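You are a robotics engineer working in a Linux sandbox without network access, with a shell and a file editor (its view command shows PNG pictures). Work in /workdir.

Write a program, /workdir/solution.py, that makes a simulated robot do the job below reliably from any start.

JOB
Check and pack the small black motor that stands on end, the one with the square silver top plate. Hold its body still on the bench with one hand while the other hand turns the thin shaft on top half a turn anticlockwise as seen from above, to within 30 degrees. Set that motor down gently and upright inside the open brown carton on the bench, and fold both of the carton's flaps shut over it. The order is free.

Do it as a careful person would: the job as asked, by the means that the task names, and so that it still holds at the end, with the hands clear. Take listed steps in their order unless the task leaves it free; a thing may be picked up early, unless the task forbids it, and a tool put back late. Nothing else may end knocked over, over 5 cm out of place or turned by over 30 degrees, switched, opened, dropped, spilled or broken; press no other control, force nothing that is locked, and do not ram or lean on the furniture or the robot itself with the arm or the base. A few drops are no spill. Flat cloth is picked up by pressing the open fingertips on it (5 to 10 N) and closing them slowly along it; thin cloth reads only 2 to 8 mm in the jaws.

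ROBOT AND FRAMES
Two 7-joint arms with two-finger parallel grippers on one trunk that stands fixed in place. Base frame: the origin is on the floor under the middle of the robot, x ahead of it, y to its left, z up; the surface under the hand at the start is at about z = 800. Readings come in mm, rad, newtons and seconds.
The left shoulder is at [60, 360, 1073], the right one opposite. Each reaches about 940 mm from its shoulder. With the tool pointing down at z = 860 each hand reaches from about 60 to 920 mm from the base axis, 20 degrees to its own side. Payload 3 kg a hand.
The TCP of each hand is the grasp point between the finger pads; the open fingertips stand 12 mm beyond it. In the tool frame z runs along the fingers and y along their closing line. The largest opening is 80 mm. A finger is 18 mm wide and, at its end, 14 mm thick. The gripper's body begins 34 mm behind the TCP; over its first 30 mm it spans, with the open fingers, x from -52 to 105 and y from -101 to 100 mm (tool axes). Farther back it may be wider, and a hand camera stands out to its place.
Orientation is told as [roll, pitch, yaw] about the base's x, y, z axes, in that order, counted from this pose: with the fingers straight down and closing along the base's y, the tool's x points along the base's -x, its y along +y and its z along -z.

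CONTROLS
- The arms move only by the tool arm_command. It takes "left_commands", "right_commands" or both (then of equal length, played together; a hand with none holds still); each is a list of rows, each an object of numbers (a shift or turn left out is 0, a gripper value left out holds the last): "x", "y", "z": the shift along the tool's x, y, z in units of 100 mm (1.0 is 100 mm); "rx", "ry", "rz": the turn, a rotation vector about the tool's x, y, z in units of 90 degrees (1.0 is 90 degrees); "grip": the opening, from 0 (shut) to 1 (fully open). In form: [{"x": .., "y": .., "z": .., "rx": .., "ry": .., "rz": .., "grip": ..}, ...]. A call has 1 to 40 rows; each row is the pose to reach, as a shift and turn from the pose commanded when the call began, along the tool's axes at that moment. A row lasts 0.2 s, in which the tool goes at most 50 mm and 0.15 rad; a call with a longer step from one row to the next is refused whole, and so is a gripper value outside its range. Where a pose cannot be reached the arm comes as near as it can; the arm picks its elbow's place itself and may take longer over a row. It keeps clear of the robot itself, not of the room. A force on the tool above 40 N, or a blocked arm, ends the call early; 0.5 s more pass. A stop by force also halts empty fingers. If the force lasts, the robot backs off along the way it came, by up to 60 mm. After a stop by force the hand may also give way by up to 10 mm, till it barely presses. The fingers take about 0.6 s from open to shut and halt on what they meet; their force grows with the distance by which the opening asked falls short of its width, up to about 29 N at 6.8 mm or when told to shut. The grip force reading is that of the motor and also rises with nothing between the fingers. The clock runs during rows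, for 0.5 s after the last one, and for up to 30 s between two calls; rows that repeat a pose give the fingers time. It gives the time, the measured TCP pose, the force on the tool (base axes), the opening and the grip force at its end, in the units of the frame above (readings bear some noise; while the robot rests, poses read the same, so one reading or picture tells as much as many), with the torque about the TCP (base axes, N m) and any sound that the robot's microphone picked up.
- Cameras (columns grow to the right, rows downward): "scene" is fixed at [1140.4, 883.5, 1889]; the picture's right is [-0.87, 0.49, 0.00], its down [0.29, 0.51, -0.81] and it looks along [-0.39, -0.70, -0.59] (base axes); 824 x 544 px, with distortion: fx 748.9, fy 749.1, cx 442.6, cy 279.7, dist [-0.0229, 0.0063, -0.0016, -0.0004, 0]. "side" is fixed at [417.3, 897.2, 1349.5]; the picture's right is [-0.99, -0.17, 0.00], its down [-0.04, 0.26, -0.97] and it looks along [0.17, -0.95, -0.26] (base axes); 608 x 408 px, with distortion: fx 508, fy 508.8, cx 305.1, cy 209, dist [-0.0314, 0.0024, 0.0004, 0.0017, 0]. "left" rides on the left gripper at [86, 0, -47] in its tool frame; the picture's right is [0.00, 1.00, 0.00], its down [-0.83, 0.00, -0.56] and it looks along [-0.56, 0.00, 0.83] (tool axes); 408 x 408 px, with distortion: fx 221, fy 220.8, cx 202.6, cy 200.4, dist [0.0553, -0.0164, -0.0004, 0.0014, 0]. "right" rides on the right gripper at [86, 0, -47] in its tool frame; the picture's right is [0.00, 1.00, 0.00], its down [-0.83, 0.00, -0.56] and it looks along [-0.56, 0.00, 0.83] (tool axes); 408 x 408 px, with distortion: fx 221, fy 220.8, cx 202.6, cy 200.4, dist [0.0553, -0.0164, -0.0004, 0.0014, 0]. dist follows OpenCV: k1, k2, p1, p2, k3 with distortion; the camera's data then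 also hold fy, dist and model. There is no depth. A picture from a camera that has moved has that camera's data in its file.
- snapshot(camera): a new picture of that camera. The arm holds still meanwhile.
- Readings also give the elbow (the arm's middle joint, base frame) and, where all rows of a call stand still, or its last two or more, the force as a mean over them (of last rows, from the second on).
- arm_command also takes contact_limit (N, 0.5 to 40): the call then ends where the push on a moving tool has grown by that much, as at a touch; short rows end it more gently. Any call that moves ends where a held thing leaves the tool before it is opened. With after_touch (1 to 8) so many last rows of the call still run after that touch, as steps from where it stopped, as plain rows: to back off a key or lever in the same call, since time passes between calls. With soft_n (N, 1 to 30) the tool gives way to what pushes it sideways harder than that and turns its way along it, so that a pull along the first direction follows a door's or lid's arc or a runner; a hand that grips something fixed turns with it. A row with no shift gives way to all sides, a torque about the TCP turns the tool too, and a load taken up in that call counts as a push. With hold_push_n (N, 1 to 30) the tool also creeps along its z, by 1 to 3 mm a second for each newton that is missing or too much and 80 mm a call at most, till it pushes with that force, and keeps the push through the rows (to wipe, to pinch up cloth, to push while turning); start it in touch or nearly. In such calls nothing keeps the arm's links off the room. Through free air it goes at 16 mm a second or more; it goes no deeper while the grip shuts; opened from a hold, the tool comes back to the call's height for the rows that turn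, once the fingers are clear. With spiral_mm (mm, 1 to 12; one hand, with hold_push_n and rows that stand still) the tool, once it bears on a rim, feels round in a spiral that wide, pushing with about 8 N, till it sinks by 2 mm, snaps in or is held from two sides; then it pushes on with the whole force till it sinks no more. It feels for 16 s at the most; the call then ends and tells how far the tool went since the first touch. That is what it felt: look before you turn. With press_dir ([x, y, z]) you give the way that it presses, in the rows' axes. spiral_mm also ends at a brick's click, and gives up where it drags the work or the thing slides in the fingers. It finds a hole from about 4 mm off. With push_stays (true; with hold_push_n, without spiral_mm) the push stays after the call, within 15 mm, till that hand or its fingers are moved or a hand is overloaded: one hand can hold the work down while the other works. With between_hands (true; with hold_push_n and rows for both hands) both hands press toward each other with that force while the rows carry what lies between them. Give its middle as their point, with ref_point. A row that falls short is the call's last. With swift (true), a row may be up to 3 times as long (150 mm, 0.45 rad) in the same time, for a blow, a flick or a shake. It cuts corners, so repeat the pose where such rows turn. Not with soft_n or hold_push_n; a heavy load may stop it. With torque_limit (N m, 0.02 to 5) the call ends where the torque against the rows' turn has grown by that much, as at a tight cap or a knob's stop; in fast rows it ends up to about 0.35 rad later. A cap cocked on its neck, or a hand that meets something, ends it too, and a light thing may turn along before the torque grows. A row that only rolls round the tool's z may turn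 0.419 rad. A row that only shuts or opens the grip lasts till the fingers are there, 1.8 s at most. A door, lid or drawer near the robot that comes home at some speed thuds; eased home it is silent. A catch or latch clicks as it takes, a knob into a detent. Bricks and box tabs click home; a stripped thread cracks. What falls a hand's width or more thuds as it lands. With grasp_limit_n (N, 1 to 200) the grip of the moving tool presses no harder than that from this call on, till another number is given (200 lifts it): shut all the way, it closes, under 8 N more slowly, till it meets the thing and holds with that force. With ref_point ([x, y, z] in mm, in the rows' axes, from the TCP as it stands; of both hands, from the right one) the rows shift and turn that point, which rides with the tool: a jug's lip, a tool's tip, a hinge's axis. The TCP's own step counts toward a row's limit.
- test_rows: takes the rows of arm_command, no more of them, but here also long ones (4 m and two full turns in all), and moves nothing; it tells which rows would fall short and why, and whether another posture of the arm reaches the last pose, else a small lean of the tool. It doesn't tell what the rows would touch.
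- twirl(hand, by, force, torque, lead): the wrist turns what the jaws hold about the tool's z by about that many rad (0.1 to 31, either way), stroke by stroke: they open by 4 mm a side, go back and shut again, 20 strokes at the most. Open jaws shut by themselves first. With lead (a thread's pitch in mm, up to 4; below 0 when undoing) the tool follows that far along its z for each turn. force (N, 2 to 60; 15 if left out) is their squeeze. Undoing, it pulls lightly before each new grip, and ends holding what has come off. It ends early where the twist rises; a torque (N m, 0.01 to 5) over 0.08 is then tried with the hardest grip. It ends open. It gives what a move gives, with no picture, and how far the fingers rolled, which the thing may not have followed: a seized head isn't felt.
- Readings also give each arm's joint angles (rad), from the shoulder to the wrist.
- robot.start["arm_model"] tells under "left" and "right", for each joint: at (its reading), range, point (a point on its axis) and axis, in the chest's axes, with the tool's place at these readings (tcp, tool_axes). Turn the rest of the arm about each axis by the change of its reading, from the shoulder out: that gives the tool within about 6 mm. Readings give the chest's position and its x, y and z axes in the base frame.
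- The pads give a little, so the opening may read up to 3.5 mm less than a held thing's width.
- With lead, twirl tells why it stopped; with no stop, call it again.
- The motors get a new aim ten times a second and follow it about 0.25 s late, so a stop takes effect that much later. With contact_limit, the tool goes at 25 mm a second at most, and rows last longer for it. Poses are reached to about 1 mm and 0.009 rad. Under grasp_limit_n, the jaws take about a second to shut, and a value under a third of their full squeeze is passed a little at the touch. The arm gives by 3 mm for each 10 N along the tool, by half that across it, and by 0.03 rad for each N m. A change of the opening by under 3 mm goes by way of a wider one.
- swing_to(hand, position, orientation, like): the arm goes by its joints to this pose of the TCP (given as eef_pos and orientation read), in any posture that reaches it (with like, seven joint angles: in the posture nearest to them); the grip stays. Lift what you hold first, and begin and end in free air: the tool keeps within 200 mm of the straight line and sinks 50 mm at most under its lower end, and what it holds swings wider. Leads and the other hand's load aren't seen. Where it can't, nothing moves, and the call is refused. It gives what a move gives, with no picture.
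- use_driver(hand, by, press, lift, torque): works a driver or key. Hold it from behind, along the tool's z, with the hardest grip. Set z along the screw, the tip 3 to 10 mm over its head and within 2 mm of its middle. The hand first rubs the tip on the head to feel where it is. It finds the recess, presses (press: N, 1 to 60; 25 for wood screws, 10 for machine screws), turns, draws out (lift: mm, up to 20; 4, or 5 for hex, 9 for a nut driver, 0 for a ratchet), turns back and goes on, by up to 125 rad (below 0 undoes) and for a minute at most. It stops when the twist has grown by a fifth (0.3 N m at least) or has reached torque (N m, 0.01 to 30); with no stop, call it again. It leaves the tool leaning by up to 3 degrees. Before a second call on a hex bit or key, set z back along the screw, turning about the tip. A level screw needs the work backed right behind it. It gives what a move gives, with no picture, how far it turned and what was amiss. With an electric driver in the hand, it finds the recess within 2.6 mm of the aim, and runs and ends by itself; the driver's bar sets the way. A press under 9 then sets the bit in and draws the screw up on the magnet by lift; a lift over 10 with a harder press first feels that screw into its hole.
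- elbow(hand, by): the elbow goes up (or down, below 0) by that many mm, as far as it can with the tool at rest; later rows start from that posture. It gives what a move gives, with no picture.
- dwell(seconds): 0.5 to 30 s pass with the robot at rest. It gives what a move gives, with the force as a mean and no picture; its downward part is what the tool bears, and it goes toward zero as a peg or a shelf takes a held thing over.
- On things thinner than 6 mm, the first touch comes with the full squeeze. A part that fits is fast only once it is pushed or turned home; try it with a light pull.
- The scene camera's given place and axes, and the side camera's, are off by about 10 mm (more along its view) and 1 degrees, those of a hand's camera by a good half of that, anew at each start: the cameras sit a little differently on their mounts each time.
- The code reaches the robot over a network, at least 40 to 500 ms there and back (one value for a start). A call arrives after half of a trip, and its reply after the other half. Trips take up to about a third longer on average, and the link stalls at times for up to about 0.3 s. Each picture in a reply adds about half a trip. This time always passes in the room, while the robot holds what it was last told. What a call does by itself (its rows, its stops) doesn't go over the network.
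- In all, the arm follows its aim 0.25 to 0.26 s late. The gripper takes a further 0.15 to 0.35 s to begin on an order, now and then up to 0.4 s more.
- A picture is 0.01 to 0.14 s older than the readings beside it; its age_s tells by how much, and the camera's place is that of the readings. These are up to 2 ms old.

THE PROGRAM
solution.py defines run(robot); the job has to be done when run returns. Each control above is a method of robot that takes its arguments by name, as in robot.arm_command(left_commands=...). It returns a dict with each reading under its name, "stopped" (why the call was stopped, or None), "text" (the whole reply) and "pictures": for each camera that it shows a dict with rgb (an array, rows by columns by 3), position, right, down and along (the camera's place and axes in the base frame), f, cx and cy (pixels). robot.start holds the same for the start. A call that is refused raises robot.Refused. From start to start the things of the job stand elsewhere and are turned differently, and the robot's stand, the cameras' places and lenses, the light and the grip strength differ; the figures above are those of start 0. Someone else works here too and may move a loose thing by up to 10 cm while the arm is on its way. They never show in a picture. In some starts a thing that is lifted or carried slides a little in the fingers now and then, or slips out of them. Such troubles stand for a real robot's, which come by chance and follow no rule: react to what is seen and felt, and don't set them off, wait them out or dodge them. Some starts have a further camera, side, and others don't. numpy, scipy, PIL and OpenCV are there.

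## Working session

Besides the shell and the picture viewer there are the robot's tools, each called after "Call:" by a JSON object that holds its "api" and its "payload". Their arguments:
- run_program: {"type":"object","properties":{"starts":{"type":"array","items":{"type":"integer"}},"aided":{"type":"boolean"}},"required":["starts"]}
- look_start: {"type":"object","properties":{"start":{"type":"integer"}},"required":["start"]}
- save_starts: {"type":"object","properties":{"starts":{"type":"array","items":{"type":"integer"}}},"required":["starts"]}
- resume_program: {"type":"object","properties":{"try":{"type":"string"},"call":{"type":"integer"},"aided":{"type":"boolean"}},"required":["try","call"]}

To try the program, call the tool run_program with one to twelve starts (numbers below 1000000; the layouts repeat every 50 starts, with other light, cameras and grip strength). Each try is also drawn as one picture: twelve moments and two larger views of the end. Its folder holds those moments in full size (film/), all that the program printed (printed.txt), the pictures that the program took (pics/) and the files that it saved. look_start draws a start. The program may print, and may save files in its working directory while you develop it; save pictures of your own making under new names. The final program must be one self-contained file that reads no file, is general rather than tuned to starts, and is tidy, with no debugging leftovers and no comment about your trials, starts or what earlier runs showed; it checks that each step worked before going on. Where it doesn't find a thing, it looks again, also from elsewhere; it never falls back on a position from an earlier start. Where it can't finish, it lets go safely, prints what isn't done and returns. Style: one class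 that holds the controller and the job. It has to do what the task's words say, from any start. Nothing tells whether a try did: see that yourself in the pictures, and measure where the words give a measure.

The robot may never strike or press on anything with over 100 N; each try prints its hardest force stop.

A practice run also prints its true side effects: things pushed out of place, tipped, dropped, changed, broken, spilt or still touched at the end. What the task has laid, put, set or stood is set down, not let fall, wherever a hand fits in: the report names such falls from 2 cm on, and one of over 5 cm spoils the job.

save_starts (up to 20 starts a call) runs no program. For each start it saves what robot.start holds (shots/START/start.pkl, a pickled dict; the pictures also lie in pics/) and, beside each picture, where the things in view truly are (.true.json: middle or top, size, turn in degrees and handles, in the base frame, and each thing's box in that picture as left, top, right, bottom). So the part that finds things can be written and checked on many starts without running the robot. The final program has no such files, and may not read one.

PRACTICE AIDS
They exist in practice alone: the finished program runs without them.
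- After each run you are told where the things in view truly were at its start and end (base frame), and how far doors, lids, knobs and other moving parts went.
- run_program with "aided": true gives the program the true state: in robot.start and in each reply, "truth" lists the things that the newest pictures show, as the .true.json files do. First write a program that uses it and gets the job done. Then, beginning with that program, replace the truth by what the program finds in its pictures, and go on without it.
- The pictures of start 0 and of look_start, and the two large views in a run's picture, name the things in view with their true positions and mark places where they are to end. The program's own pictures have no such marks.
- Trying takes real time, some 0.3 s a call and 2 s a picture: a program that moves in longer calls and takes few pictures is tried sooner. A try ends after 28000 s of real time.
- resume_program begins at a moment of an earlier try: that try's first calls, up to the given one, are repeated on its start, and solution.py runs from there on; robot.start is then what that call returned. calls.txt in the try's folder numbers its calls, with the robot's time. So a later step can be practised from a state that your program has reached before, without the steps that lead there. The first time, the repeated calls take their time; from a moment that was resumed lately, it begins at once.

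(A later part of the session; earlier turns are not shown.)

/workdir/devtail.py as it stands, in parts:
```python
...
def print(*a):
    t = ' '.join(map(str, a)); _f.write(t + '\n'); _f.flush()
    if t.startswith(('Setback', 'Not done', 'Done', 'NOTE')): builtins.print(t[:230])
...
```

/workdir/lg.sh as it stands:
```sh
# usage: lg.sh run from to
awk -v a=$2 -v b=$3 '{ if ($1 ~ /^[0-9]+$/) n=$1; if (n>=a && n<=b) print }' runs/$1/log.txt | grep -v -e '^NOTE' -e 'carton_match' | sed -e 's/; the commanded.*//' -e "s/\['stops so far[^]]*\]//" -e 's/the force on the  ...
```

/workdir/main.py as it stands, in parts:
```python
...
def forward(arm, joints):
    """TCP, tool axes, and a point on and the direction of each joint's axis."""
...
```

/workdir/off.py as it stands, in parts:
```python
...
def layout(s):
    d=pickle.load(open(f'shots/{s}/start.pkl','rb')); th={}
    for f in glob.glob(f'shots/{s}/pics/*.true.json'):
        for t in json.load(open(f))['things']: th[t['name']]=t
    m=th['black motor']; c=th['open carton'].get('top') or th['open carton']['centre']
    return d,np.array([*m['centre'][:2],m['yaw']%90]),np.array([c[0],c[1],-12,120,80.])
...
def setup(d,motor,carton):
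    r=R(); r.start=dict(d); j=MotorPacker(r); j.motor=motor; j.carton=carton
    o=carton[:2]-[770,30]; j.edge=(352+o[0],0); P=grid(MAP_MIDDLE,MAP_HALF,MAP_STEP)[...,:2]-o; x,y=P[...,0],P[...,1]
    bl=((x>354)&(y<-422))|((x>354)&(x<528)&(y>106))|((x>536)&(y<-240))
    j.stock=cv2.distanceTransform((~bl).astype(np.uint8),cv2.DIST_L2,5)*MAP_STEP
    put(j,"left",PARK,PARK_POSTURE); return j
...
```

Call:
{"api": "run_program", "payload": {"starts": [100,106,109,111,112,114,118,120,121,122,126,127], "aided": true}}

```text
start 100: the program ran to its end; ended at 432 s after 182 calls; force stops 0; side effects: none; picture: runs/024_start100/film.png
truly, at the start (base frame, mm): black motor middle [472.0, -313.0, 862.0], turned -4.0 degrees; black motor shaft middle [472.0, -313.0, 940.0], turned to 0.0 degrees (shut 0.0, open 360.0); open carton top [770.0, 30.0, 804.0], turned 78.0 degrees; open carton back flap middle [587.0, 69.0, 1066.0], turned to 120.1 degrees (shut 0.0, open 190.0); open carton front flap middle [905.0, 1.0, 1075.0], turned to 80.0 degrees (shut 0.0, open 190.0)
truly, at the end (base frame, mm): black motor middle [749.0, -17.0, 866.0], turned 113.0 degrees; black motor shaft middle [749.0, -17.0, 944.0], turned to 180.3 degrees (shut 0.0, open 360.0); open carton back flap middle [696.0, 46.0, 1002.0], turned to -0.0 degrees (shut 0.0, open 190.0); open carton front flap middle [844.0, 14.0, 1002.0], turned to -0.0 degrees (shut 0.0, open 190.0)
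truly, parts that move: black motor shaft turns from 0 (shut) to 360 (open) degrees: 0 at the start, 0 to 180.3 on the way, 180.3 at the end; open carton back flap turns from 0 (shut) to 190 (open) degrees: 120.1 at the start, -0 to 120.3 on the way, -0 at the end; open carton front flap turns from 0 (shut) to 190 (open) degrees: 80 at the start, -0 to 80 on the way, -0 at the end
Done: the shaft is turned, the motor stands in the carton and the flaps are shut.

start 106: the program ran to its end; ended at 484 s after 221 calls; force stops 0; side effects: none; picture: runs/024_start106/film.png
truly, at the start (base frame, mm): black motor middle [409.0, -285.0, 862.0], turned 105.0 degrees; black motor shaft middle [409.0, -285.0, 940.0], turned to 0.0 degrees (shut 0.0, open 360.0); open carton top [770.0, 30.0, 804.0], turned 78.0 degrees; open carton back flap middle [587.0, 69.0, 1066.0], turned to 120.1 degrees (shut 0.0, open 190.0); open carton front flap middle [905.0, 1.0, 1075.0], turned to 80.0 degrees (shut 0.0, open 190.0); brake motor middle [440.0, 258.0, 849.0], turned 178.0 degrees
truly, at the end (base frame, mm): black motor middle [738.0, -22.0, 866.0], turned -150.0 degrees; black motor shaft middle [738.0, -22.0, 944.0], turned to 181.0 degrees (shut 0.0, open 360.0); open carton back flap middle [696.0, 46.0, 1002.0], turned to -0.0 degrees (shut 0.0, open 190.0); open carton front flap middle [844.0, 14.0, 1002.0], turned to -0.0 degrees (shut 0.0, open 190.0)
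truly, parts that move: black motor shaft turns from 0 (shut) to 360 (open) degrees: 0 at the start, 0 to 181 on the way, 181 at the end; open carton back flap turns from 0 (shut) to 190 (open) degrees: 120.1 at the start, -0 to 120.3 on the way, -0 at the end; open carton front flap turns from 0 (shut) to 190 (open) degrees: 80 at the start, -0 to 80 on the way, -0 at the end
Setback: the motor is no longer where it was seen.
Done: the shaft is turned, the motor stands in the carton and the flaps are shut.

start 109: the program ran to its end; ended at 455 s after 184 calls; force stops 0; side effects: none; picture: runs/024_start109/film.png
truly, at the start (base frame, mm): black motor middle [388.0, -213.0, 862.0], turned -94.0 degrees; black motor shaft middle [388.0, -213.0, 940.0], turned to 0.0 degrees (shut 0.0, open 360.0); open carton top [770.0, 80.0, 804.0], turned 78.0 degrees; open carton back flap middle [587.0, 119.0, 1066.0], turned to 120.1 degrees (shut 0.0, open 190.0); open carton front flap middle [905.0, 51.0, 1075.0], turned to 80.0 degrees (shut 0.0, open 190.0)
truly, at the end (base frame, mm): black motor middle [737.0, 34.0, 866.0], turned -63.0 degrees; black motor shaft middle [737.0, 34.0, 944.0], turned to 192.3 degrees (shut 0.0, open 360.0); open carton top [770.0, 80.0, 804.0], turned 78.0 degrees; open carton back flap middle [696.0, 96.0, 1002.0], turned to -0.0 degrees (shut 0.0, open 190.0); open carton front flap middle [844.0, 64.0, 1002.0], turned to -0.0 degrees (shut 0.0, open 190.0); brake motor middle [441.0, -420.0, 849.0], turned -180.0 degrees
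truly, parts that move: black motor shaft turns from 0 (shut) to 360 (open) degrees: 0 at the start, 0 to 192.3 on the way, 192.3 at the end; open carton back flap turns from 0 (shut) to 190 (open) degrees: 120.1 at the start, -0 to 120.3 on the way, -0 at the end; open carton front flap turns from 0 (shut) to 190 (open) degrees: 80 at the start, -0 to 80 on the way, -0 at the end
Done: the shaft is turned, the motor stands in the carton and the flaps are shut.

start 111: the program ran to its end; ended at 461 s after 220 calls; force stops 0; side effects: none; picture: runs/024_start111/film.png
truly, at the start (base frame, mm): black motor middle [405.0, -297.0, 862.0], turned -50.0 degrees; black motor shaft middle [405.0, -297.0, 940.0], turned to 0.0 degrees (shut 0.0, open 360.0); open carton top [770.0, 80.0, 804.0], turned 78.0 degrees; open carton back flap middle [587.0, 119.0, 1066.0], turned to 120.1 degrees (shut 0.0, open 190.0); open carton front flap middle [905.0, 51.0, 1075.0], turned to 80.0 degrees (shut 0.0, open 190.0)
truly, at the end (base frame, mm): black motor middle [737.0, 15.0, 866.0], turned -59.0 degrees; black motor shaft middle [737.0, 15.0, 944.0], turned to 178.4 degrees (shut 0.0, open 360.0); open carton top [770.0, 80.0, 804.0], turned 78.0 degrees; open carton back flap middle [696.0, 96.0, 1002.0], turned to -0.0 degrees (shut 0.0, open 190.0); open carton front flap middle [844.0, 64.0, 1002.0], turned to -0.0 degrees (shut 0.0, open 190.0); brake motor middle [441.0, -420.0, 849.0], turned -180.0 degrees
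truly, parts that move: black motor shaft turns from 0 (shut) to 360 (open) degrees: 0 at the start, -0.1 to 178.4 on the way, 178.4 at the end; open carton back flap turns from 0 (shut) to 190 (open) degrees: 120.1 at the start, -0 to 120.2 on the way, -0 at the end; open carton front flap turns from 0 (shut) to 190 (open) degrees: 80 at the start, -0 to 80 on the way, -0 at the end
Setback: the motor is no longer where it was seen.
Done: the shaft is turned, the motor stands in the carton and the flaps are shut.

start 112: the program ran to its end; ended at 424 s after 186 calls; force stops 0; side effects: none; picture: runs/024_start112/film.png
truly, at the start (base frame, mm): black motor middle [355.0, -250.0, 862.0], turned -12.0 degrees; black motor shaft middle [355.0, -250.0, 940.0], turned to 0.0 degrees (shut 0.0, open 360.0); open carton top [670.0, 130.0, 804.0], turned 78.0 degrees; open carton back flap middle [487.0, 169.0, 1066.0], turned to 120.1 degrees (shut 0.0, open 190.0); open carton front flap middle [805.0, 101.0, 1075.0], turned to 80.0 degrees (shut 0.0, open 190.0)
truly, at the end (base frame, mm): black motor middle [634.0, 95.0, 866.0], turned -59.0 degrees; black motor shaft middle [634.0, 95.0, 944.0], turned to 173.7 degrees (shut 0.0, open 360.0); open carton top [670.0, 130.0, 804.0], turned 78.0 degrees; open carton back flap middle [596.0, 146.0, 1002.0], turned to -0.0 degrees (shut 0.0, open 190.0); open carton front flap middle [744.0, 114.0, 1002.0], turned to -0.0 degrees (shut 0.0, open 190.0); brake motor middle [530.0, -296.0, 849.0], turned -3.0 degrees; brake motor middle [341.0, -370.0, 849.0], turned -180.0 degrees
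truly, parts that move: black motor shaft turns from 0 (shut) to 360 (open) degrees: 0 at the start, -6.2 to 173.8 on the way, 173.7 at the end; open carton back flap turns from 0 (shut) to 190 (open) degrees: 120.1 at the start, -0 to 120.2 on the way, -0 at the end; open carton front flap turns from 0 (shut) to 190 (open) degrees: 80 at the start, -0 to 80 on the way, -0 at the end
Setback: it found no way there; nothing moved.
Done: the shaft is turned, the motor stands in the carton and the flaps are shut.

start 114: the program ran to its end; ended at 432 s after 186 calls; force stops 0; side effects: none; picture: runs/024_start114/film.png
truly, at the start (base frame, mm): black motor middle [443.0, -298.0, 862.0], turned -133.0 degrees; black motor shaft middle [443.0, -298.0, 940.0], turned to 0.0 degrees (shut 0.0, open 360.0); open carton top [770.0, 30.0, 804.0], turned 78.0 degrees; open carton back flap middle [587.0, 69.0, 1066.0], turned to 120.1 degrees (shut 0.0, open 190.0); open carton front flap middle [905.0, 1.0, 1075.0], turned to 80.0 degrees (shut 0.0, open 190.0)
truly, at the end (base frame, mm): black motor middle [755.0, -3.0, 866.0], turned -63.0 degrees; open carton back flap middle [696.0, 46.0, 1002.0], turned to -0.0 degrees (shut 0.0, open 190.0); open carton front flap middle [844.0, 14.0, 1002.0], turned to -0.0 degrees (shut 0.0, open 190.0)
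truly, parts that move: black motor shaft turns from 0 (shut) to 360 (open) degrees: 0 at the start, -2.1 to 177 on the way, 177 at the end; open carton back flap turns from 0 (shut) to 190 (open) degrees: 120.1 at the start, -0 to 120.3 on the way, -0 at the end; open carton front flap turns from 0 (shut) to 190 (open) degrees: 80 at the start, -0 to 80 on the way, -0 at the end
Done: the shaft is turned, the motor stands in the carton and the flaps are shut.

start 118: the program ran to its end; ended at 440 s after 187 calls; force stops 0; side effects: none; picture: runs/024_start118/film.png
truly, at the start (base frame, mm): black motor middle [415.0, -239.0, 862.0], turned -53.0 degrees; black motor shaft middle [415.0, -239.0, 940.0], turned to 0.0 degrees (shut 0.0, open 360.0); open carton top [720.0, 30.0, 804.0], turned 78.0 degrees; open carton back flap middle [537.0, 69.0, 1066.0], turned to 120.1 degrees (shut 0.0, open 190.0); open carton front flap middle [855.0, 1.0, 1075.0], turned to 80.0 degrees (shut 0.0, open 190.0)
truly, at the end (base frame, mm): black motor middle [704.0, 53.0, 866.0], turned -61.0 degrees; black motor shaft middle [704.0, 53.0, 944.0], turned to 192.6 degrees (shut 0.0, open 360.0); open carton back flap middle [646.0, 46.0, 1002.0], turned to -0.0 degrees (shut 0.0, open 190.0); open carton front flap middle [794.0, 14.0, 1002.0], turned to -0.0 degrees (shut 0.0, open 190.0)
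truly, parts that move: black motor shaft turns from 0 (shut) to 360 (open) degrees: 0 at the start, 0 to 192.6 on the way, 192.6 at the end; open carton back flap turns from 0 (shut) to 190 (open) degrees: 120.1 at the start, -0 to 120.3 on the way, -0 at the end; open carton front flap turns from 0 (shut) to 190 (open) degrees: 80 at the start, -0 to 80 on the way, -0 at the end
Done: the shaft is turned, the motor stands in the carton and the flaps are shut.

start 120: the program ran to its end; ended at 519 s after 219 calls; force stops 0; side effects: none; picture: runs/024_start120/film.png
truly, at the start (base frame, mm): black motor middle [385.0, -286.0, 862.0], turned 76.0 degrees; black motor shaft middle [385.0, -286.0, 940.0], turned to 0.0 degrees (shut 0.0, open 360.0); open carton top [720.0, -20.0, 804.0], turned 78.0 degrees; open carton back flap middle [537.0, 19.0, 1066.0], turned to 120.1 degrees (shut 0.0, open 190.0); open carton front flap middle [855.0, -49.0, 1075.0], turned to 80.0 degrees (shut 0.0, open 190.0)
truly, at the end (base frame, mm): black motor middle [703.0, -48.0, 866.0], turned 12.0 degrees; black motor shaft middle [703.0, -48.0, 944.0], turned to 189.0 degrees (shut 0.0, open 360.0); open carton back flap middle [646.0, -4.0, 1002.0], turned to -0.0 degrees (shut 0.0, open 190.0); open carton front flap middle [794.0, -36.0, 1002.0], turned to -0.0 degrees (shut 0.0, open 190.0)
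truly, parts that move: black motor shaft turns from 0 (shut) to 360 (open) degrees: 0 at the start, 0 to 189 on the way, 189 at the end; open carton back flap turns from 0 (shut) to 190 (open) degrees: 120.1 at the start, -0 to 120.3 on the way, -0 at the end; open carton front flap turns from 0 (shut) to 190 (open) degrees: 80 at the start, -0 to 80 on the way, -0 at the end
Setback: the motor is not between the fingers.
Done: the shaft is turned, the motor stands in the carton and the flaps are shut.

start 121: the program ran to its end; ended at 404 s after 184 calls; force stops 0; side effects: none; picture: runs/024_start121/film.png
truly, at the start (base frame, mm): black motor middle [446.0, -172.0, 862.0], turned -25.0 degrees; black motor shaft middle [446.0, -172.0, 940.0], turned to 0.0 degrees (shut 0.0, open 360.0); open carton top [770.0, 80.0, 804.0], turned 78.0 degrees; open carton back flap middle [587.0, 119.0, 1066.0], turned to 120.1 degrees (shut 0.0, open 190.0); open carton front flap middle [905.0, 51.0, 1075.0], turned to 80.0 degrees (shut 0.0, open 190.0)
truly, at the end (base frame, mm): black motor middle [732.0, 38.0, 866.0], turned 21.0 degrees; black motor shaft middle [732.0, 38.0, 944.0], turned to 173.8 degrees (shut 0.0, open 360.0); open carton back flap middle [696.0, 96.0, 1002.0], turned to -0.0 degrees (shut 0.0, open 190.0); open carton front flap middle [844.0, 64.0, 1002.0], turned to -0.0 degrees (shut 0.0, open 190.0); brake motor middle [441.0, -420.0, 849.0], turned -180.0 degrees
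truly, parts that move: black motor shaft turns from 0 (shut) to 360 (open) degrees: 0 at the start, -5 to 173.8 on the way, 173.8 at the end; open carton back flap turns from 0 (shut) to 190 (open) degrees: 120.1 at the start, -0 to 120.3 on the way, -0 at the end; open carton front flap turns from 0 (shut) to 190 (open) degrees: 80 at the start, -0 to 80 on the way, -0 at the end
Done: the shaft is turned, the motor stands in the carton and the flaps are shut.

start 122: the program ran to its end; ended at 417 s after 182 calls; force stops 0; side effects: none; picture: runs/024_start122/film.png
truly, at the start (base frame, mm): black motor middle [365.0, -196.0, 862.0], turned -62.0 degrees; black motor shaft middle [365.0, -196.0, 940.0], turned to 0.0 degrees (shut 0.0, open 360.0); open carton top [670.0, 130.0, 804.0], turned 78.0 degrees; open carton back flap middle [487.0, 169.0, 1066.0], turned to 120.1 degrees (shut 0.0, open 190.0); open carton front flap middle [805.0, 101.0, 1075.0], turned to 80.0 degrees (shut 0.0, open 190.0)
truly, at the end (base frame, mm): black motor middle [652.0, 135.0, 866.0], turned -56.0 degrees; black motor shaft middle [652.0, 135.0, 944.0], turned to 179.6 degrees (shut 0.0, open 360.0); open carton top [670.0, 130.0, 804.0], turned 78.0 degrees; open carton back flap middle [596.0, 146.0, 1002.0], turned to -0.0 degrees (shut 0.0, open 190.0); open carton front flap middle [744.0, 114.0, 1002.0], turned to -0.0 degrees (shut 0.0, open 190.0); brake motor middle [530.0, -296.0, 849.0], turned -3.0 degrees; brake motor middle [341.0, -370.0, 849.0], turned -180.0 degrees
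truly, parts that move: black motor shaft turns from 0 (shut) to 360 (open) degrees: 0 at the start, 0 to 179.6 on the way, 179.6 at the end; open carton back flap turns from 0 (shut) to 190 (open) degrees: 120.1 at the start, -0 to 120.3 on the way, -0 at the end; open carton front flap turns from 0 (shut) to 190 (open) degrees: 80 at the start, -0 to 80 on the way, -0 at the end
Done: the shaft is turned, the motor stands in the carton and the flaps are shut.

start 126: the program ran to its end; ended at 419 s after 185 calls; force stops 0; side effects: none; picture: runs/024_start126/film.png
truly, at the start (base frame, mm): black motor middle [336.0, -171.0, 862.0], turned -81.0 degrees; black motor shaft middle [336.0, -171.0, 940.0], turned to 0.0 degrees (shut 0.0, open 360.0); open carton top [670.0, 130.0, 804.0], turned 78.0 degrees; open carton back flap middle [487.0, 169.0, 1066.0], turned to 120.1 degrees (shut 0.0, open 190.0); open carton front flap middle [805.0, 101.0, 1075.0], turned to 80.0 degrees (shut 0.0, open 190.0)
truly, at the end (base frame, mm): black motor middle [646.0, 79.0, 866.0], turned -155.0 degrees; black motor shaft middle [646.0, 79.0, 944.0], turned to 182.6 degrees (shut 0.0, open 360.0); open carton top [670.0, 130.0, 804.0], turned 78.0 degrees; open carton back flap middle [596.0, 146.0, 1002.0], turned to -0.0 degrees (shut 0.0, open 190.0); open carton front flap middle [744.0, 114.0, 1002.0], turned to -0.0 degrees (shut 0.0, open 190.0); brake motor middle [530.0, -296.0, 849.0], turned -3.0 degrees; brake motor middle [341.0, -370.0, 849.0], turned -180.0 degrees; brake motor middle [525.0, -404.0, 849.0], turned 1.0 degrees
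truly, parts that move: black motor shaft turns from 0 (shut) to 360 (open) degrees: 0 at the start, 0 to 182.6 on the way, 182.6 at the end; open carton back flap turns from 0 (shut) to 190 (open) degrees: 120.1 at the start, -0 to 120.3 on the way, -0 at the end; open carton front flap turns from 0 (shut) to 190 (open) degrees: 80 at the start, -0 to 80 on the way, -0 at the end
Done: the shaft is turned, the motor stands in the carton and the flaps are shut.

start 127: the program ran to its end; ended at 421 s after 185 calls; force stops 0; side effects: none; picture: runs/024_start127/film.png
truly, at the start (base frame, mm): black motor middle [417.0, -294.0, 862.0], turned 65.0 degrees; black motor shaft middle [417.0, -294.0, 940.0], turned to 0.0 degrees (shut 0.0, open 360.0); open carton top [770.0, -20.0, 804.0], turned 78.0 degrees; open carton back flap middle [587.0, 19.0, 1066.0], turned to 120.1 degrees (shut 0.0, open 190.0); open carton front flap middle [905.0, -49.0, 1075.0], turned to 80.0 degrees (shut 0.0, open 190.0); brake motor middle [441.0, 104.0, 849.0], turned 180.0 degrees; brake motor middle [440.0, 208.0, 849.0], turned 178.0 degrees
truly, at the end (base frame, mm): black motor middle [743.0, -58.0, 866.0], turned 19.0 degrees; black motor shaft middle [743.0, -58.0, 944.0], turned to 180.3 degrees (shut 0.0, open 360.0); open carton back flap middle [696.0, -4.0, 1002.0], turned to -0.0 degrees (shut 0.0, open 190.0); open carton front flap middle [844.0, -36.0, 1002.0], turned to -0.0 degrees (shut 0.0, open 190.0)
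truly, parts that move: black motor shaft turns from 0 (shut) to 360 (open) degrees: 0 at the start, 0 to 180.3 on the way, 180.3 at the end; open carton back flap turns from 0 (shut) to 190 (open) degrees: 120.1 at the start, -0 to 120.3 on the way, -0 at the end; open carton front flap turns from 0 (shut) to 190 (open) degrees: 80 at the start, -0 to 80 on the way, -0 at the end
Done: the shaft is turned, the motor stands in the carton and the flaps are shut.
```

```bash
cd /workdir && for r in 024_start112 024_start120; do echo == $r; grep -n -B10 -A12 '^Setback' runs/$r/log.txt | grep -v -e 'NOTE' -e carton_match | sed -e 's/; the commanded.*//' -e "s/\['stops so far[^]]*\]//" -e 's/the force on the tool changed by as much as was asked/TOUCH/' -e 's/, / /g' -e 's/arm_c //' | cut -c1-330; done
```

```text
== 024_start112
1-1 l 1.4 [561.1 350.3 1350.0] [0.0 0.0 0.0] F [-0.4 -0.2 -0.4] T [0.05 -0.01 0.01] gap 80.1 q [0.02 -0.09 0.0 1.44 0.0 1.78 0.02]  
2:Setback: it found no way there; nothing moved.
3-2 l 2.8 [559.7 350.2 1350.2] [0.0 0.0 0.0] F [0.9 0.1 -0.1] T [0.04 -0.02 -0.02] gap 80.1 q [0.02 -0.09 0.0 1.45 0.0 1.78 0.02]  
4-3 swing l 6.0 [560.3 349.8 1349.7] [-0.018 1.4 -2.548] F [-0.3 0.3 -0.2] T [0.01 -0.04 0.01] gap 80.1 q [-0.5 -0.68 0.46 2.36 -1.2 0.43 -1.58]  
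5-4 r 7.1 [462.3 -147.7 1377.5] [0.0 0.0 0.0] F [0.4 0.5 0.1] T [-0.04 0.0 -0.02] gap 80.0 q [0.34 -0.19 0.12 1.48 0.02 1.85 0.46]  
6-5 swing r 12.4 [399.7 -250.1 1329.7] [0.0 0.593 -3.142] F [0.4 0.0 -0.4] T [0.0 -0.02 0.02] gap 80.0 q [0.26 -0.92 0.09 2.37 -0.13 1.12 -2.78]  
7-6 dwell [-0.12 -0.07 0.0] [0.17 0.07 0.08] [-0.01 -0.01 -0.05] 
8-7 snap 0 [355.0 -250.0 862.0] -12.0 [670.0 130.0 804.0] 78.0
9-    colour_cast [1.0 1.0 0.9900000095367432]
10-8 r 17.0 [688.6 -37.4 1370.8] [0.0 0.592 3.14] F [0.1 -1.2 0.0] T [-0.01 0.01 0.01] gap 80.0 q [0.31 0.28 0.31 1.12 -0.42 1.25 -2.52]  
11-9 dwell [-0.03 0.08 -0.02] [-0.03 -0.14 0.04] [0.02 0.03 -0.02] 
12-10 snap 1 [355.0 -250.0 862.0] -12.0 [670.0 130.0 804.0] 78.0
13-11 r 21.7 [554.7 -177.0 1323.0] [0.002 0.143 1.906] F [0.2 1.0 -0.5] T [-0.01 0.03 0.02] gap 80.0 q [0.24 -0.03 0.17 1.45 -0.14 1.73 -1.52]  
14-12 r 24.6 [430.2 -301.1 1280.7] [0.0 -0.264 0.789] F [-0.3 0.7 -0.5] T [0.02 -0.01 -0.01] gap 80.0 q [-0.0 -0.68 0.05 2.22 0.21 1.41 -0.77]  
== 024_start120
135-87 r 197.7 [385.1 -283.9 1222.0] [0.002 0.0 1.302] F [0.2 0.9 -0.4] T [-0.01 -0.03 0.0] gap 79.8 q [-0.5 -0.83 0.48 2.31 0.35 1.6 -1.46]  
136-88 r 203.1 [384.8 -283.5 1114.3] [0.002 0.0 1.302] F [-0.7 -0.3 0.2] T [-0.03 0.01 -0.02] gap 79.8 q [-0.46 -0.86 0.56 2.59 0.42 1.35 -1.48] 6 
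137-89 r 208.3 [385.7 -283.9 1012.0] [0.002 0.0 1.311] F [0.3 -0.4 -0.4] T [-0.05 -0.02 -0.03] gap 79.8 q [-0.45 -0.76 0.69 2.78 0.52 1.06 -1.5] 6 
138-90 dwell [-0.14 -0.06 0.16] [-0.11 0.14 -0.02] [-0.02 -0.02 0.01] 
139-91 snap 19 [385.0 -285.0 862.0] 75.0 [720.0 -20.0 900.0] 78.0
140-    plate_in_place (np.True_ [0.5 0.3 0.6 0.5])
141-92 r 214.9 [386.3 -284.7 922.3] [-0.005 0.002 1.302] F [-0.1 -2.0 0.5] T [-0.01 -0.02 -0.01] gap 79.8 q [-0.49 -0.52 0.84 2.88 0.6 0.7 -1.49] 4 
142-93 r 216.1 [384.5 -283.0 921.1] [-0.002 -0.002 1.307] F [-0.5 -0.5 0.9] T [-0.01 0.05 -0.02] gap 79.8 q [-0.48 -0.52 0.84 2.89 0.6 0.71 -1.5] 4 
143-94 r 217.4 [384.8 -283.8 922.0] [-0.003 -0.002 1.307] F [-0.4 0.6 0.6] T [0.0 -0.03 0.01] gap 79.8 q [-0.48 -0.52 0.84 2.89 0.6 0.71 -1.5] 4 
144-95 r 219.4 [384.8 -283.8 921.9] [-0.002 -0.002 1.307] F [-0.1 0.0 0.4] T [0.04 -0.01 -0.01] gap 0.0 q [-0.48 -0.52 0.84 2.89 0.6 0.71 -1.5]  
145:Setback: the motor is not between the fingers.
146-96 r 221.4 [385.6 -285.1 1012.8] [0.004 0.004 1.307] F [0.1 0.4 0.1] T [-0.02 0.02 0.03] gap 0.0 q [-0.45 -0.76 0.68 2.78 0.52 1.06 -1.49]  
147-97 r 224.6 [385.4 -283.6 1221.8] [0.0 0.002 1.306] F [-0.7 0.3 0.0] T [-0.02 0.02 0.01] gap 0.0 q [-0.5 -0.83 0.48 2.31 0.34 1.6 -1.46]  
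148-98 r 226.6 [385.3 -283.7 1221.7] [0.0 0.002 1.306] F [0.5 0.5 -0.7] T [-0.01 0.04 0.0] gap 79.8 q [-0.5 -0.83 0.48 2.31 0.34 1.6 -1.46]  
149-99 swing r 229.4 [399.7 -249.8 1329.6] [-0.002 0.595 -3.138] F [0.5 0.0 -0.5] T [0.01 -0.03 0.03] gap 79.8 q [0.26 -0.92 0.09 2.38 -0.13 1.12 -2.78]  
150-100 dwell [0.15 -0.06 0.24] [0.17 0.1 -0.03] [0.02 0.01 -0.01] 
151-101 snap 20 [388.0 -377.0 862.0] 71.0 [720.0 -20.0 804.0] 78.0
152-102 r 234.2 [692.1 -40.9 1367.4] [0.001 0.59 -3.138] F [0.9 -0.1 -0.5] T [0.0 -0.01 0.03] gap 79.8 q [0.3 0.28 0.31 1.13 -0.42 1.25 -2.53]  
153-103 dwell [0.22 -0.13 -0.03] [0.15 0.05 -0.05] [0.02 0.03 -0.02] 
154-104 snap 21 [388.0 -377.0 862.0] 71.0 [720.0 -20.0 804.0] 78.0
155-105 r 239.1 [553.2 -176.8 1322.6] [-0.002 0.148 1.906] F [-0.1 -0.2 -0.1] T [0.02 0.0 -0.02] gap 79.8 q [0.24 -0.04 0.17 1.47 -0.14 1.72 -1.52]  
156-106 r 242.2 [429.2 -298.5 1280.5] [0.003 -0.262 0.782] F [-0.5 0.5 -0.5] T [-0.03 0.01 -0.01] gap 79.8 q [0.0 -0.68 0.05 2.22 0.21 1.41 -0.75]  
157-107 dwell [-0.24 0.09 0.12] [0.03 0.03 0.17] [0.01 0.0 -0.01] 
```

```bash
cd /workdir && python3 - <<'E'
from off import *
import re
np.set_printoptions(precision=2,suppress=True,linewidth=200)
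d,motor,carton=layout(12); j=setup(d,motor,carton)
def dev(h,a,b):
    q=np.linspace(a,b,41); t=forward(j.arms[h],q)[0]
    u=t[-1]-t[0]; s=np.clip((t-t[0])@u/max(u@u,1e-9),0,1); off=np.linalg.norm(t-t[0]-s[:,None]*u,axis=1)
    return round(off.max()), round(min(t[0,2],t[-1,2])-t[:,2].min())
print(j.arms['left']['range'])
# every swing of the logged runs: straight joint path deviation
import collections
res=collections.defaultdict(list)
for f in sorted(glob.glob('runs/02[14]_*/log.txt')):
    last={}
    for line in open(f):
        m=re.match(r'(\d+) (swing|arm_c) ([lr]) (\S+) \[([^\]]*)\].* q \[([^\]]*)\]',line)
        if not m: continue
        q=np.array(eval(m[6])); h={'l':'left','r':'right'}[m[3]]; p=np.array(eval(m[5]))
        if m[2]=='swing' and h in last:
            kind=(h,'park' if abs(p[2]-1350)<5 else 'look' if abs(p[2]-1330)<5 else 'hover', 'first' if int(m[1])<6 else '')
            res[kind].append(dev(h,last[h],q))
        last[h]=q
for k,v in res.items():
    v=np.array(v); print(k,len(v),'off',v[:,0].min(),v[:,0].max(),'sink',v[:,1].min(),v[:,1].max())
E
grep -h -A1 '^1 arm_c l' runs/0{16,17,18,21,24}_*/log.txt | grep -o -e 'swing l [0-9.]*' -e 'arm_c l [0-9.]*' -e 'q \[[^]]*\]' | paste - - - - | head -50
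```

```text
[[-2.86  2.86]
 [-1.73  1.73]
 [-2.86  2.86]
 [ 0.1   3.04]
 [-2.86  2.86]
 [-0.58  3.12]
 [-3.65  2.08]]
('left', 'park', 'first') 18 off 86 93 sink 0 0
('right', 'look', 'first') 18 off 4 24 sink 0 0
('left', 'hover', '') 22 off 77 109 sink 0 0
('left', 'park', '') 22 off 79 107 sink 0 0
('right', 'look', '') 99 off 1 95 sink 0 0
('right', 'hover', '') 77 off 0 54 sink 0 41
arm_c l 1.9	q [0.14, -0.09, -0.12, 1.46, -0.01, 1.78, 0.03]	swing l 5.2	q [-0.5, -0.69, 0.47, 2.36, -1.19, 0.43, -1.59]
arm_c l 2.0	q [0.12, -0.1, -0.09, 1.46, -0.01, 1.78, 0.03]	swing l 5.0	q [-0.5, -0.68, 0.46, 2.36, -1.2, 0.43, -1.59]
arm_c l 1.8	q [0.04, -0.09, -0.02, 1.44, 0.0, 1.79, 0.03]	swing l 4.9	q [-0.51, -0.69, 0.47, 2.36, -1.2, 0.42, -1.59]
arm_c l 2.2	q [0.16, -0.08, -0.12, 1.44, -0.01, 1.79, 0.03]	swing l 5.6	q [-0.5, -0.68, 0.46, 2.36, -1.19, 0.43, -1.59]
arm_c l 1.0	q [0.04, -0.09, -0.02, 1.45, -0.0, 1.78, 0.02]	swing l 4.0	q [-0.5, -0.68, 0.47, 2.36, -1.2, 0.43, -1.58]
arm_c l 2.2	q [0.1, -0.09, -0.07, 1.45, -0.0, 1.78, 0.03]	swing l 5.5	q [-0.5, -0.68, 0.46, 2.36, -1.21, 0.43, -1.57]
arm_c l 2.2	q [0.22, -0.09, -0.19, 1.45, -0.02, 1.78, 0.03]	swing l 5.2	q [-0.5, -0.69, 0.46, 2.36, -1.21, 0.42, -1.58]
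arm_c l 1.7	q [0.04, -0.09, -0.02, 1.45, -0.0, 1.78, 0.02]	swing l 4.8	q [-0.5, -0.69, 0.47, 2.36, -1.2, 0.43, -1.58]
arm_c l 2.0	q [0.16, -0.09, -0.12, 1.44, -0.01, 1.78, 0.03]	swing l 5.0	q [-0.5, -0.68, 0.46, 2.36, -1.2, 0.43, -1.58]
arm_c l 1.8	q [0.05, -0.1, -0.03, 1.46, -0.0, 1.78, 0.02]	swing l 4.8	q [-0.5, -0.68, 0.46, 2.36, -1.19, 0.43, -1.59]
arm_c l 1.0	q [0.03, -0.09, -0.01, 1.45, 0.0, 1.78, 0.02]	swing l 3.9	q [-0.5, -0.68, 0.46, 2.36, -1.2, 0.44, -1.58]
arm_c l 1.8	q [0.02, -0.08, -0.0, 1.44, 0.0, 1.78, 0.02]	swing l 4.9	q [-0.5, -0.68, 0.46, 2.36, -1.19, 0.44, -1.59]
arm_c l 1.9	q [0.03, -0.09, -0.02, 1.45, 0.0, 1.78, 0.02]	swing l 5.0	q [-0.5, -0.68, 0.46, 2.36, -1.19, 0.44, -1.59]
arm_c l 2.0	q [0.06, -0.08, -0.04, 1.44, -0.0, 1.78, 0.02]	swing l 5.2	q [-0.5, -0.69, 0.46, 2.36, -1.2, 0.42, -1.58]
arm_c l 2.2	q [0.13, -0.09, -0.1, 1.45, -0.01, 1.78, 0.03]	swing l 5.2	q [-0.5, -0.68, 0.46, 2.36, -1.2, 0.43, -1.59]
arm_c l 2.0	q [0.1, -0.1, -0.08, 1.45, -0.01, 1.78, 0.02]	swing l 5.1	q [-0.5, -0.68, 0.47, 2.36, -1.19, 0.43, -1.59]
arm_c l 2.1	q [0.09, -0.09, -0.06, 1.44, -0.0, 1.78, 0.02]	swing l 5.2	q [-0.5, -0.68, 0.46, 2.36, -1.19, 0.43, -1.59]
arm_c l 2.0	q [0.08, -0.1, -0.06, 1.47, -0.0, 1.77, 0.02]	swing l 5.0	q [-0.51, -0.69, 0.47, 2.36, -1.2, 0.43, -1.58]
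arm_c l 2.2	q [0.21, -0.09, -0.18, 1.44, -0.02, 1.78, 0.03]	swing l 5.2	q [-0.5, -0.68, 0.46, 2.36, -1.2, 0.43, -1.59]
arm_c l 2.0	q [0.08, -0.09, -0.05, 1.45, -0.0, 1.78, 0.02]	swing l 5.0	q [-0.5, -0.68, 0.46, 2.36, -1.19, 0.42, -1.59]
arm_c l 1.6	q [0.0, -0.09, 0.02, 1.44, 0.0, 1.78, 0.02]	swing l 4.9	q [-0.51, -0.69, 0.47, 2.36, -1.2, 0.43, -1.58]
arm_c l 2.1	q [0.07, -0.09, -0.05, 1.45, -0.0, 1.78, 0.01]	swing l 5.5	q [-0.5, -0.68, 0.47, 2.36, -1.2, 0.43, -1.58]
arm_c l 2.1	q [0.07, -0.09, -0.04, 1.44, -0.0, 1.78, 0.02]	swing l 5.2	q [-0.51, -0.69, 0.47, 2.36, -1.2, 0.43, -1.58]
arm_c l 2.1	q [0.04, -0.09, -0.02, 1.46, -0.0, 1.78, 0.02]	swing l 5.2	q [-0.5, -0.68, 0.46, 2.36, -1.2, 0.43, -1.58]
arm_c l 1.9	q [0.0, -0.09, 0.01, 1.44, 0.0, 1.78, 0.02]	swing l 5.1	q [-0.5, -0.68, 0.46, 2.36, -1.2, 0.44, -1.59]
arm_c l 1.6	q [0.06, -0.09, -0.04, 1.44, -0.0, 1.78, 0.02]	swing l 4.7	q [-0.5, -0.69, 0.46, 2.36, -1.2, 0.42, -1.58]
arm_c l 2.1	q [0.12, -0.09, -0.09, 1.45, -0.01, 1.78, 0.03]	swing l 5.4	q [-0.5, -0.69, 0.46, 2.36, -1.19, 0.43, -1.6]
arm_c l 2.0	q [0.17, -0.09, -0.14, 1.44, -0.01, 1.79, 0.03]	swing l 4.9	q [-0.51, -0.69, 0.47, 2.36, -1.2, 0.43, -1.58]
arm_c l 1.4	q [0.02, -0.09, 0.0, 1.44, 0.0, 1.78, 0.02]	arm_c l 2.2	q [0.15, -0.09, -0.12, 1.45, -0.01, 1.78, 0.03]
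swing l 5.4	q [-0.5, -0.69, 0.46, 2.36, -1.2, 0.43, -1.58]	arm_c l 2.1	q [0.15, -0.08, -0.12, 1.44, -0.01, 1.78, 0.03]
swing l 5.3	q [-0.5, -0.68, 0.46, 2.36, -1.2, 0.43, -1.58]	arm_c l 2.1	q [0.07, -0.09, -0.05, 1.44, -0.0, 1.79, 0.02]
swing l 5.3	q [-0.5, -0.68, 0.46, 2.36, -1.2, 0.43, -1.59]	arm_c l 2.0	q [0.08, -0.08, -0.05, 1.44, -0.0, 1.78, 0.02]
swing l 5.0	q [-0.5, -0.68, 0.46, 2.36, -1.19, 0.43, -1.59]	arm_c l 1.7	q [0.06, -0.09, -0.04, 1.44, -0.0, 1.79, 0.02]
swing l 4.8	q [-0.5, -0.69, 0.46, 2.36, -1.2, 0.43, -1.58]	arm_c l 1.4	q [0.07, -0.09, -0.04, 1.45, -0.0, 1.79, 0.02]
swing l 4.5	q [-0.5, -0.68, 0.46, 2.36, -1.19, 0.42, -1.59]	arm_c l 2.0	q [0.16, -0.09, -0.13, 1.44, -0.01, 1.79, 0.03]
swing l 5.1	q [-0.5, -0.68, 0.46, 2.36, -1.2, 0.43, -1.59]		
```

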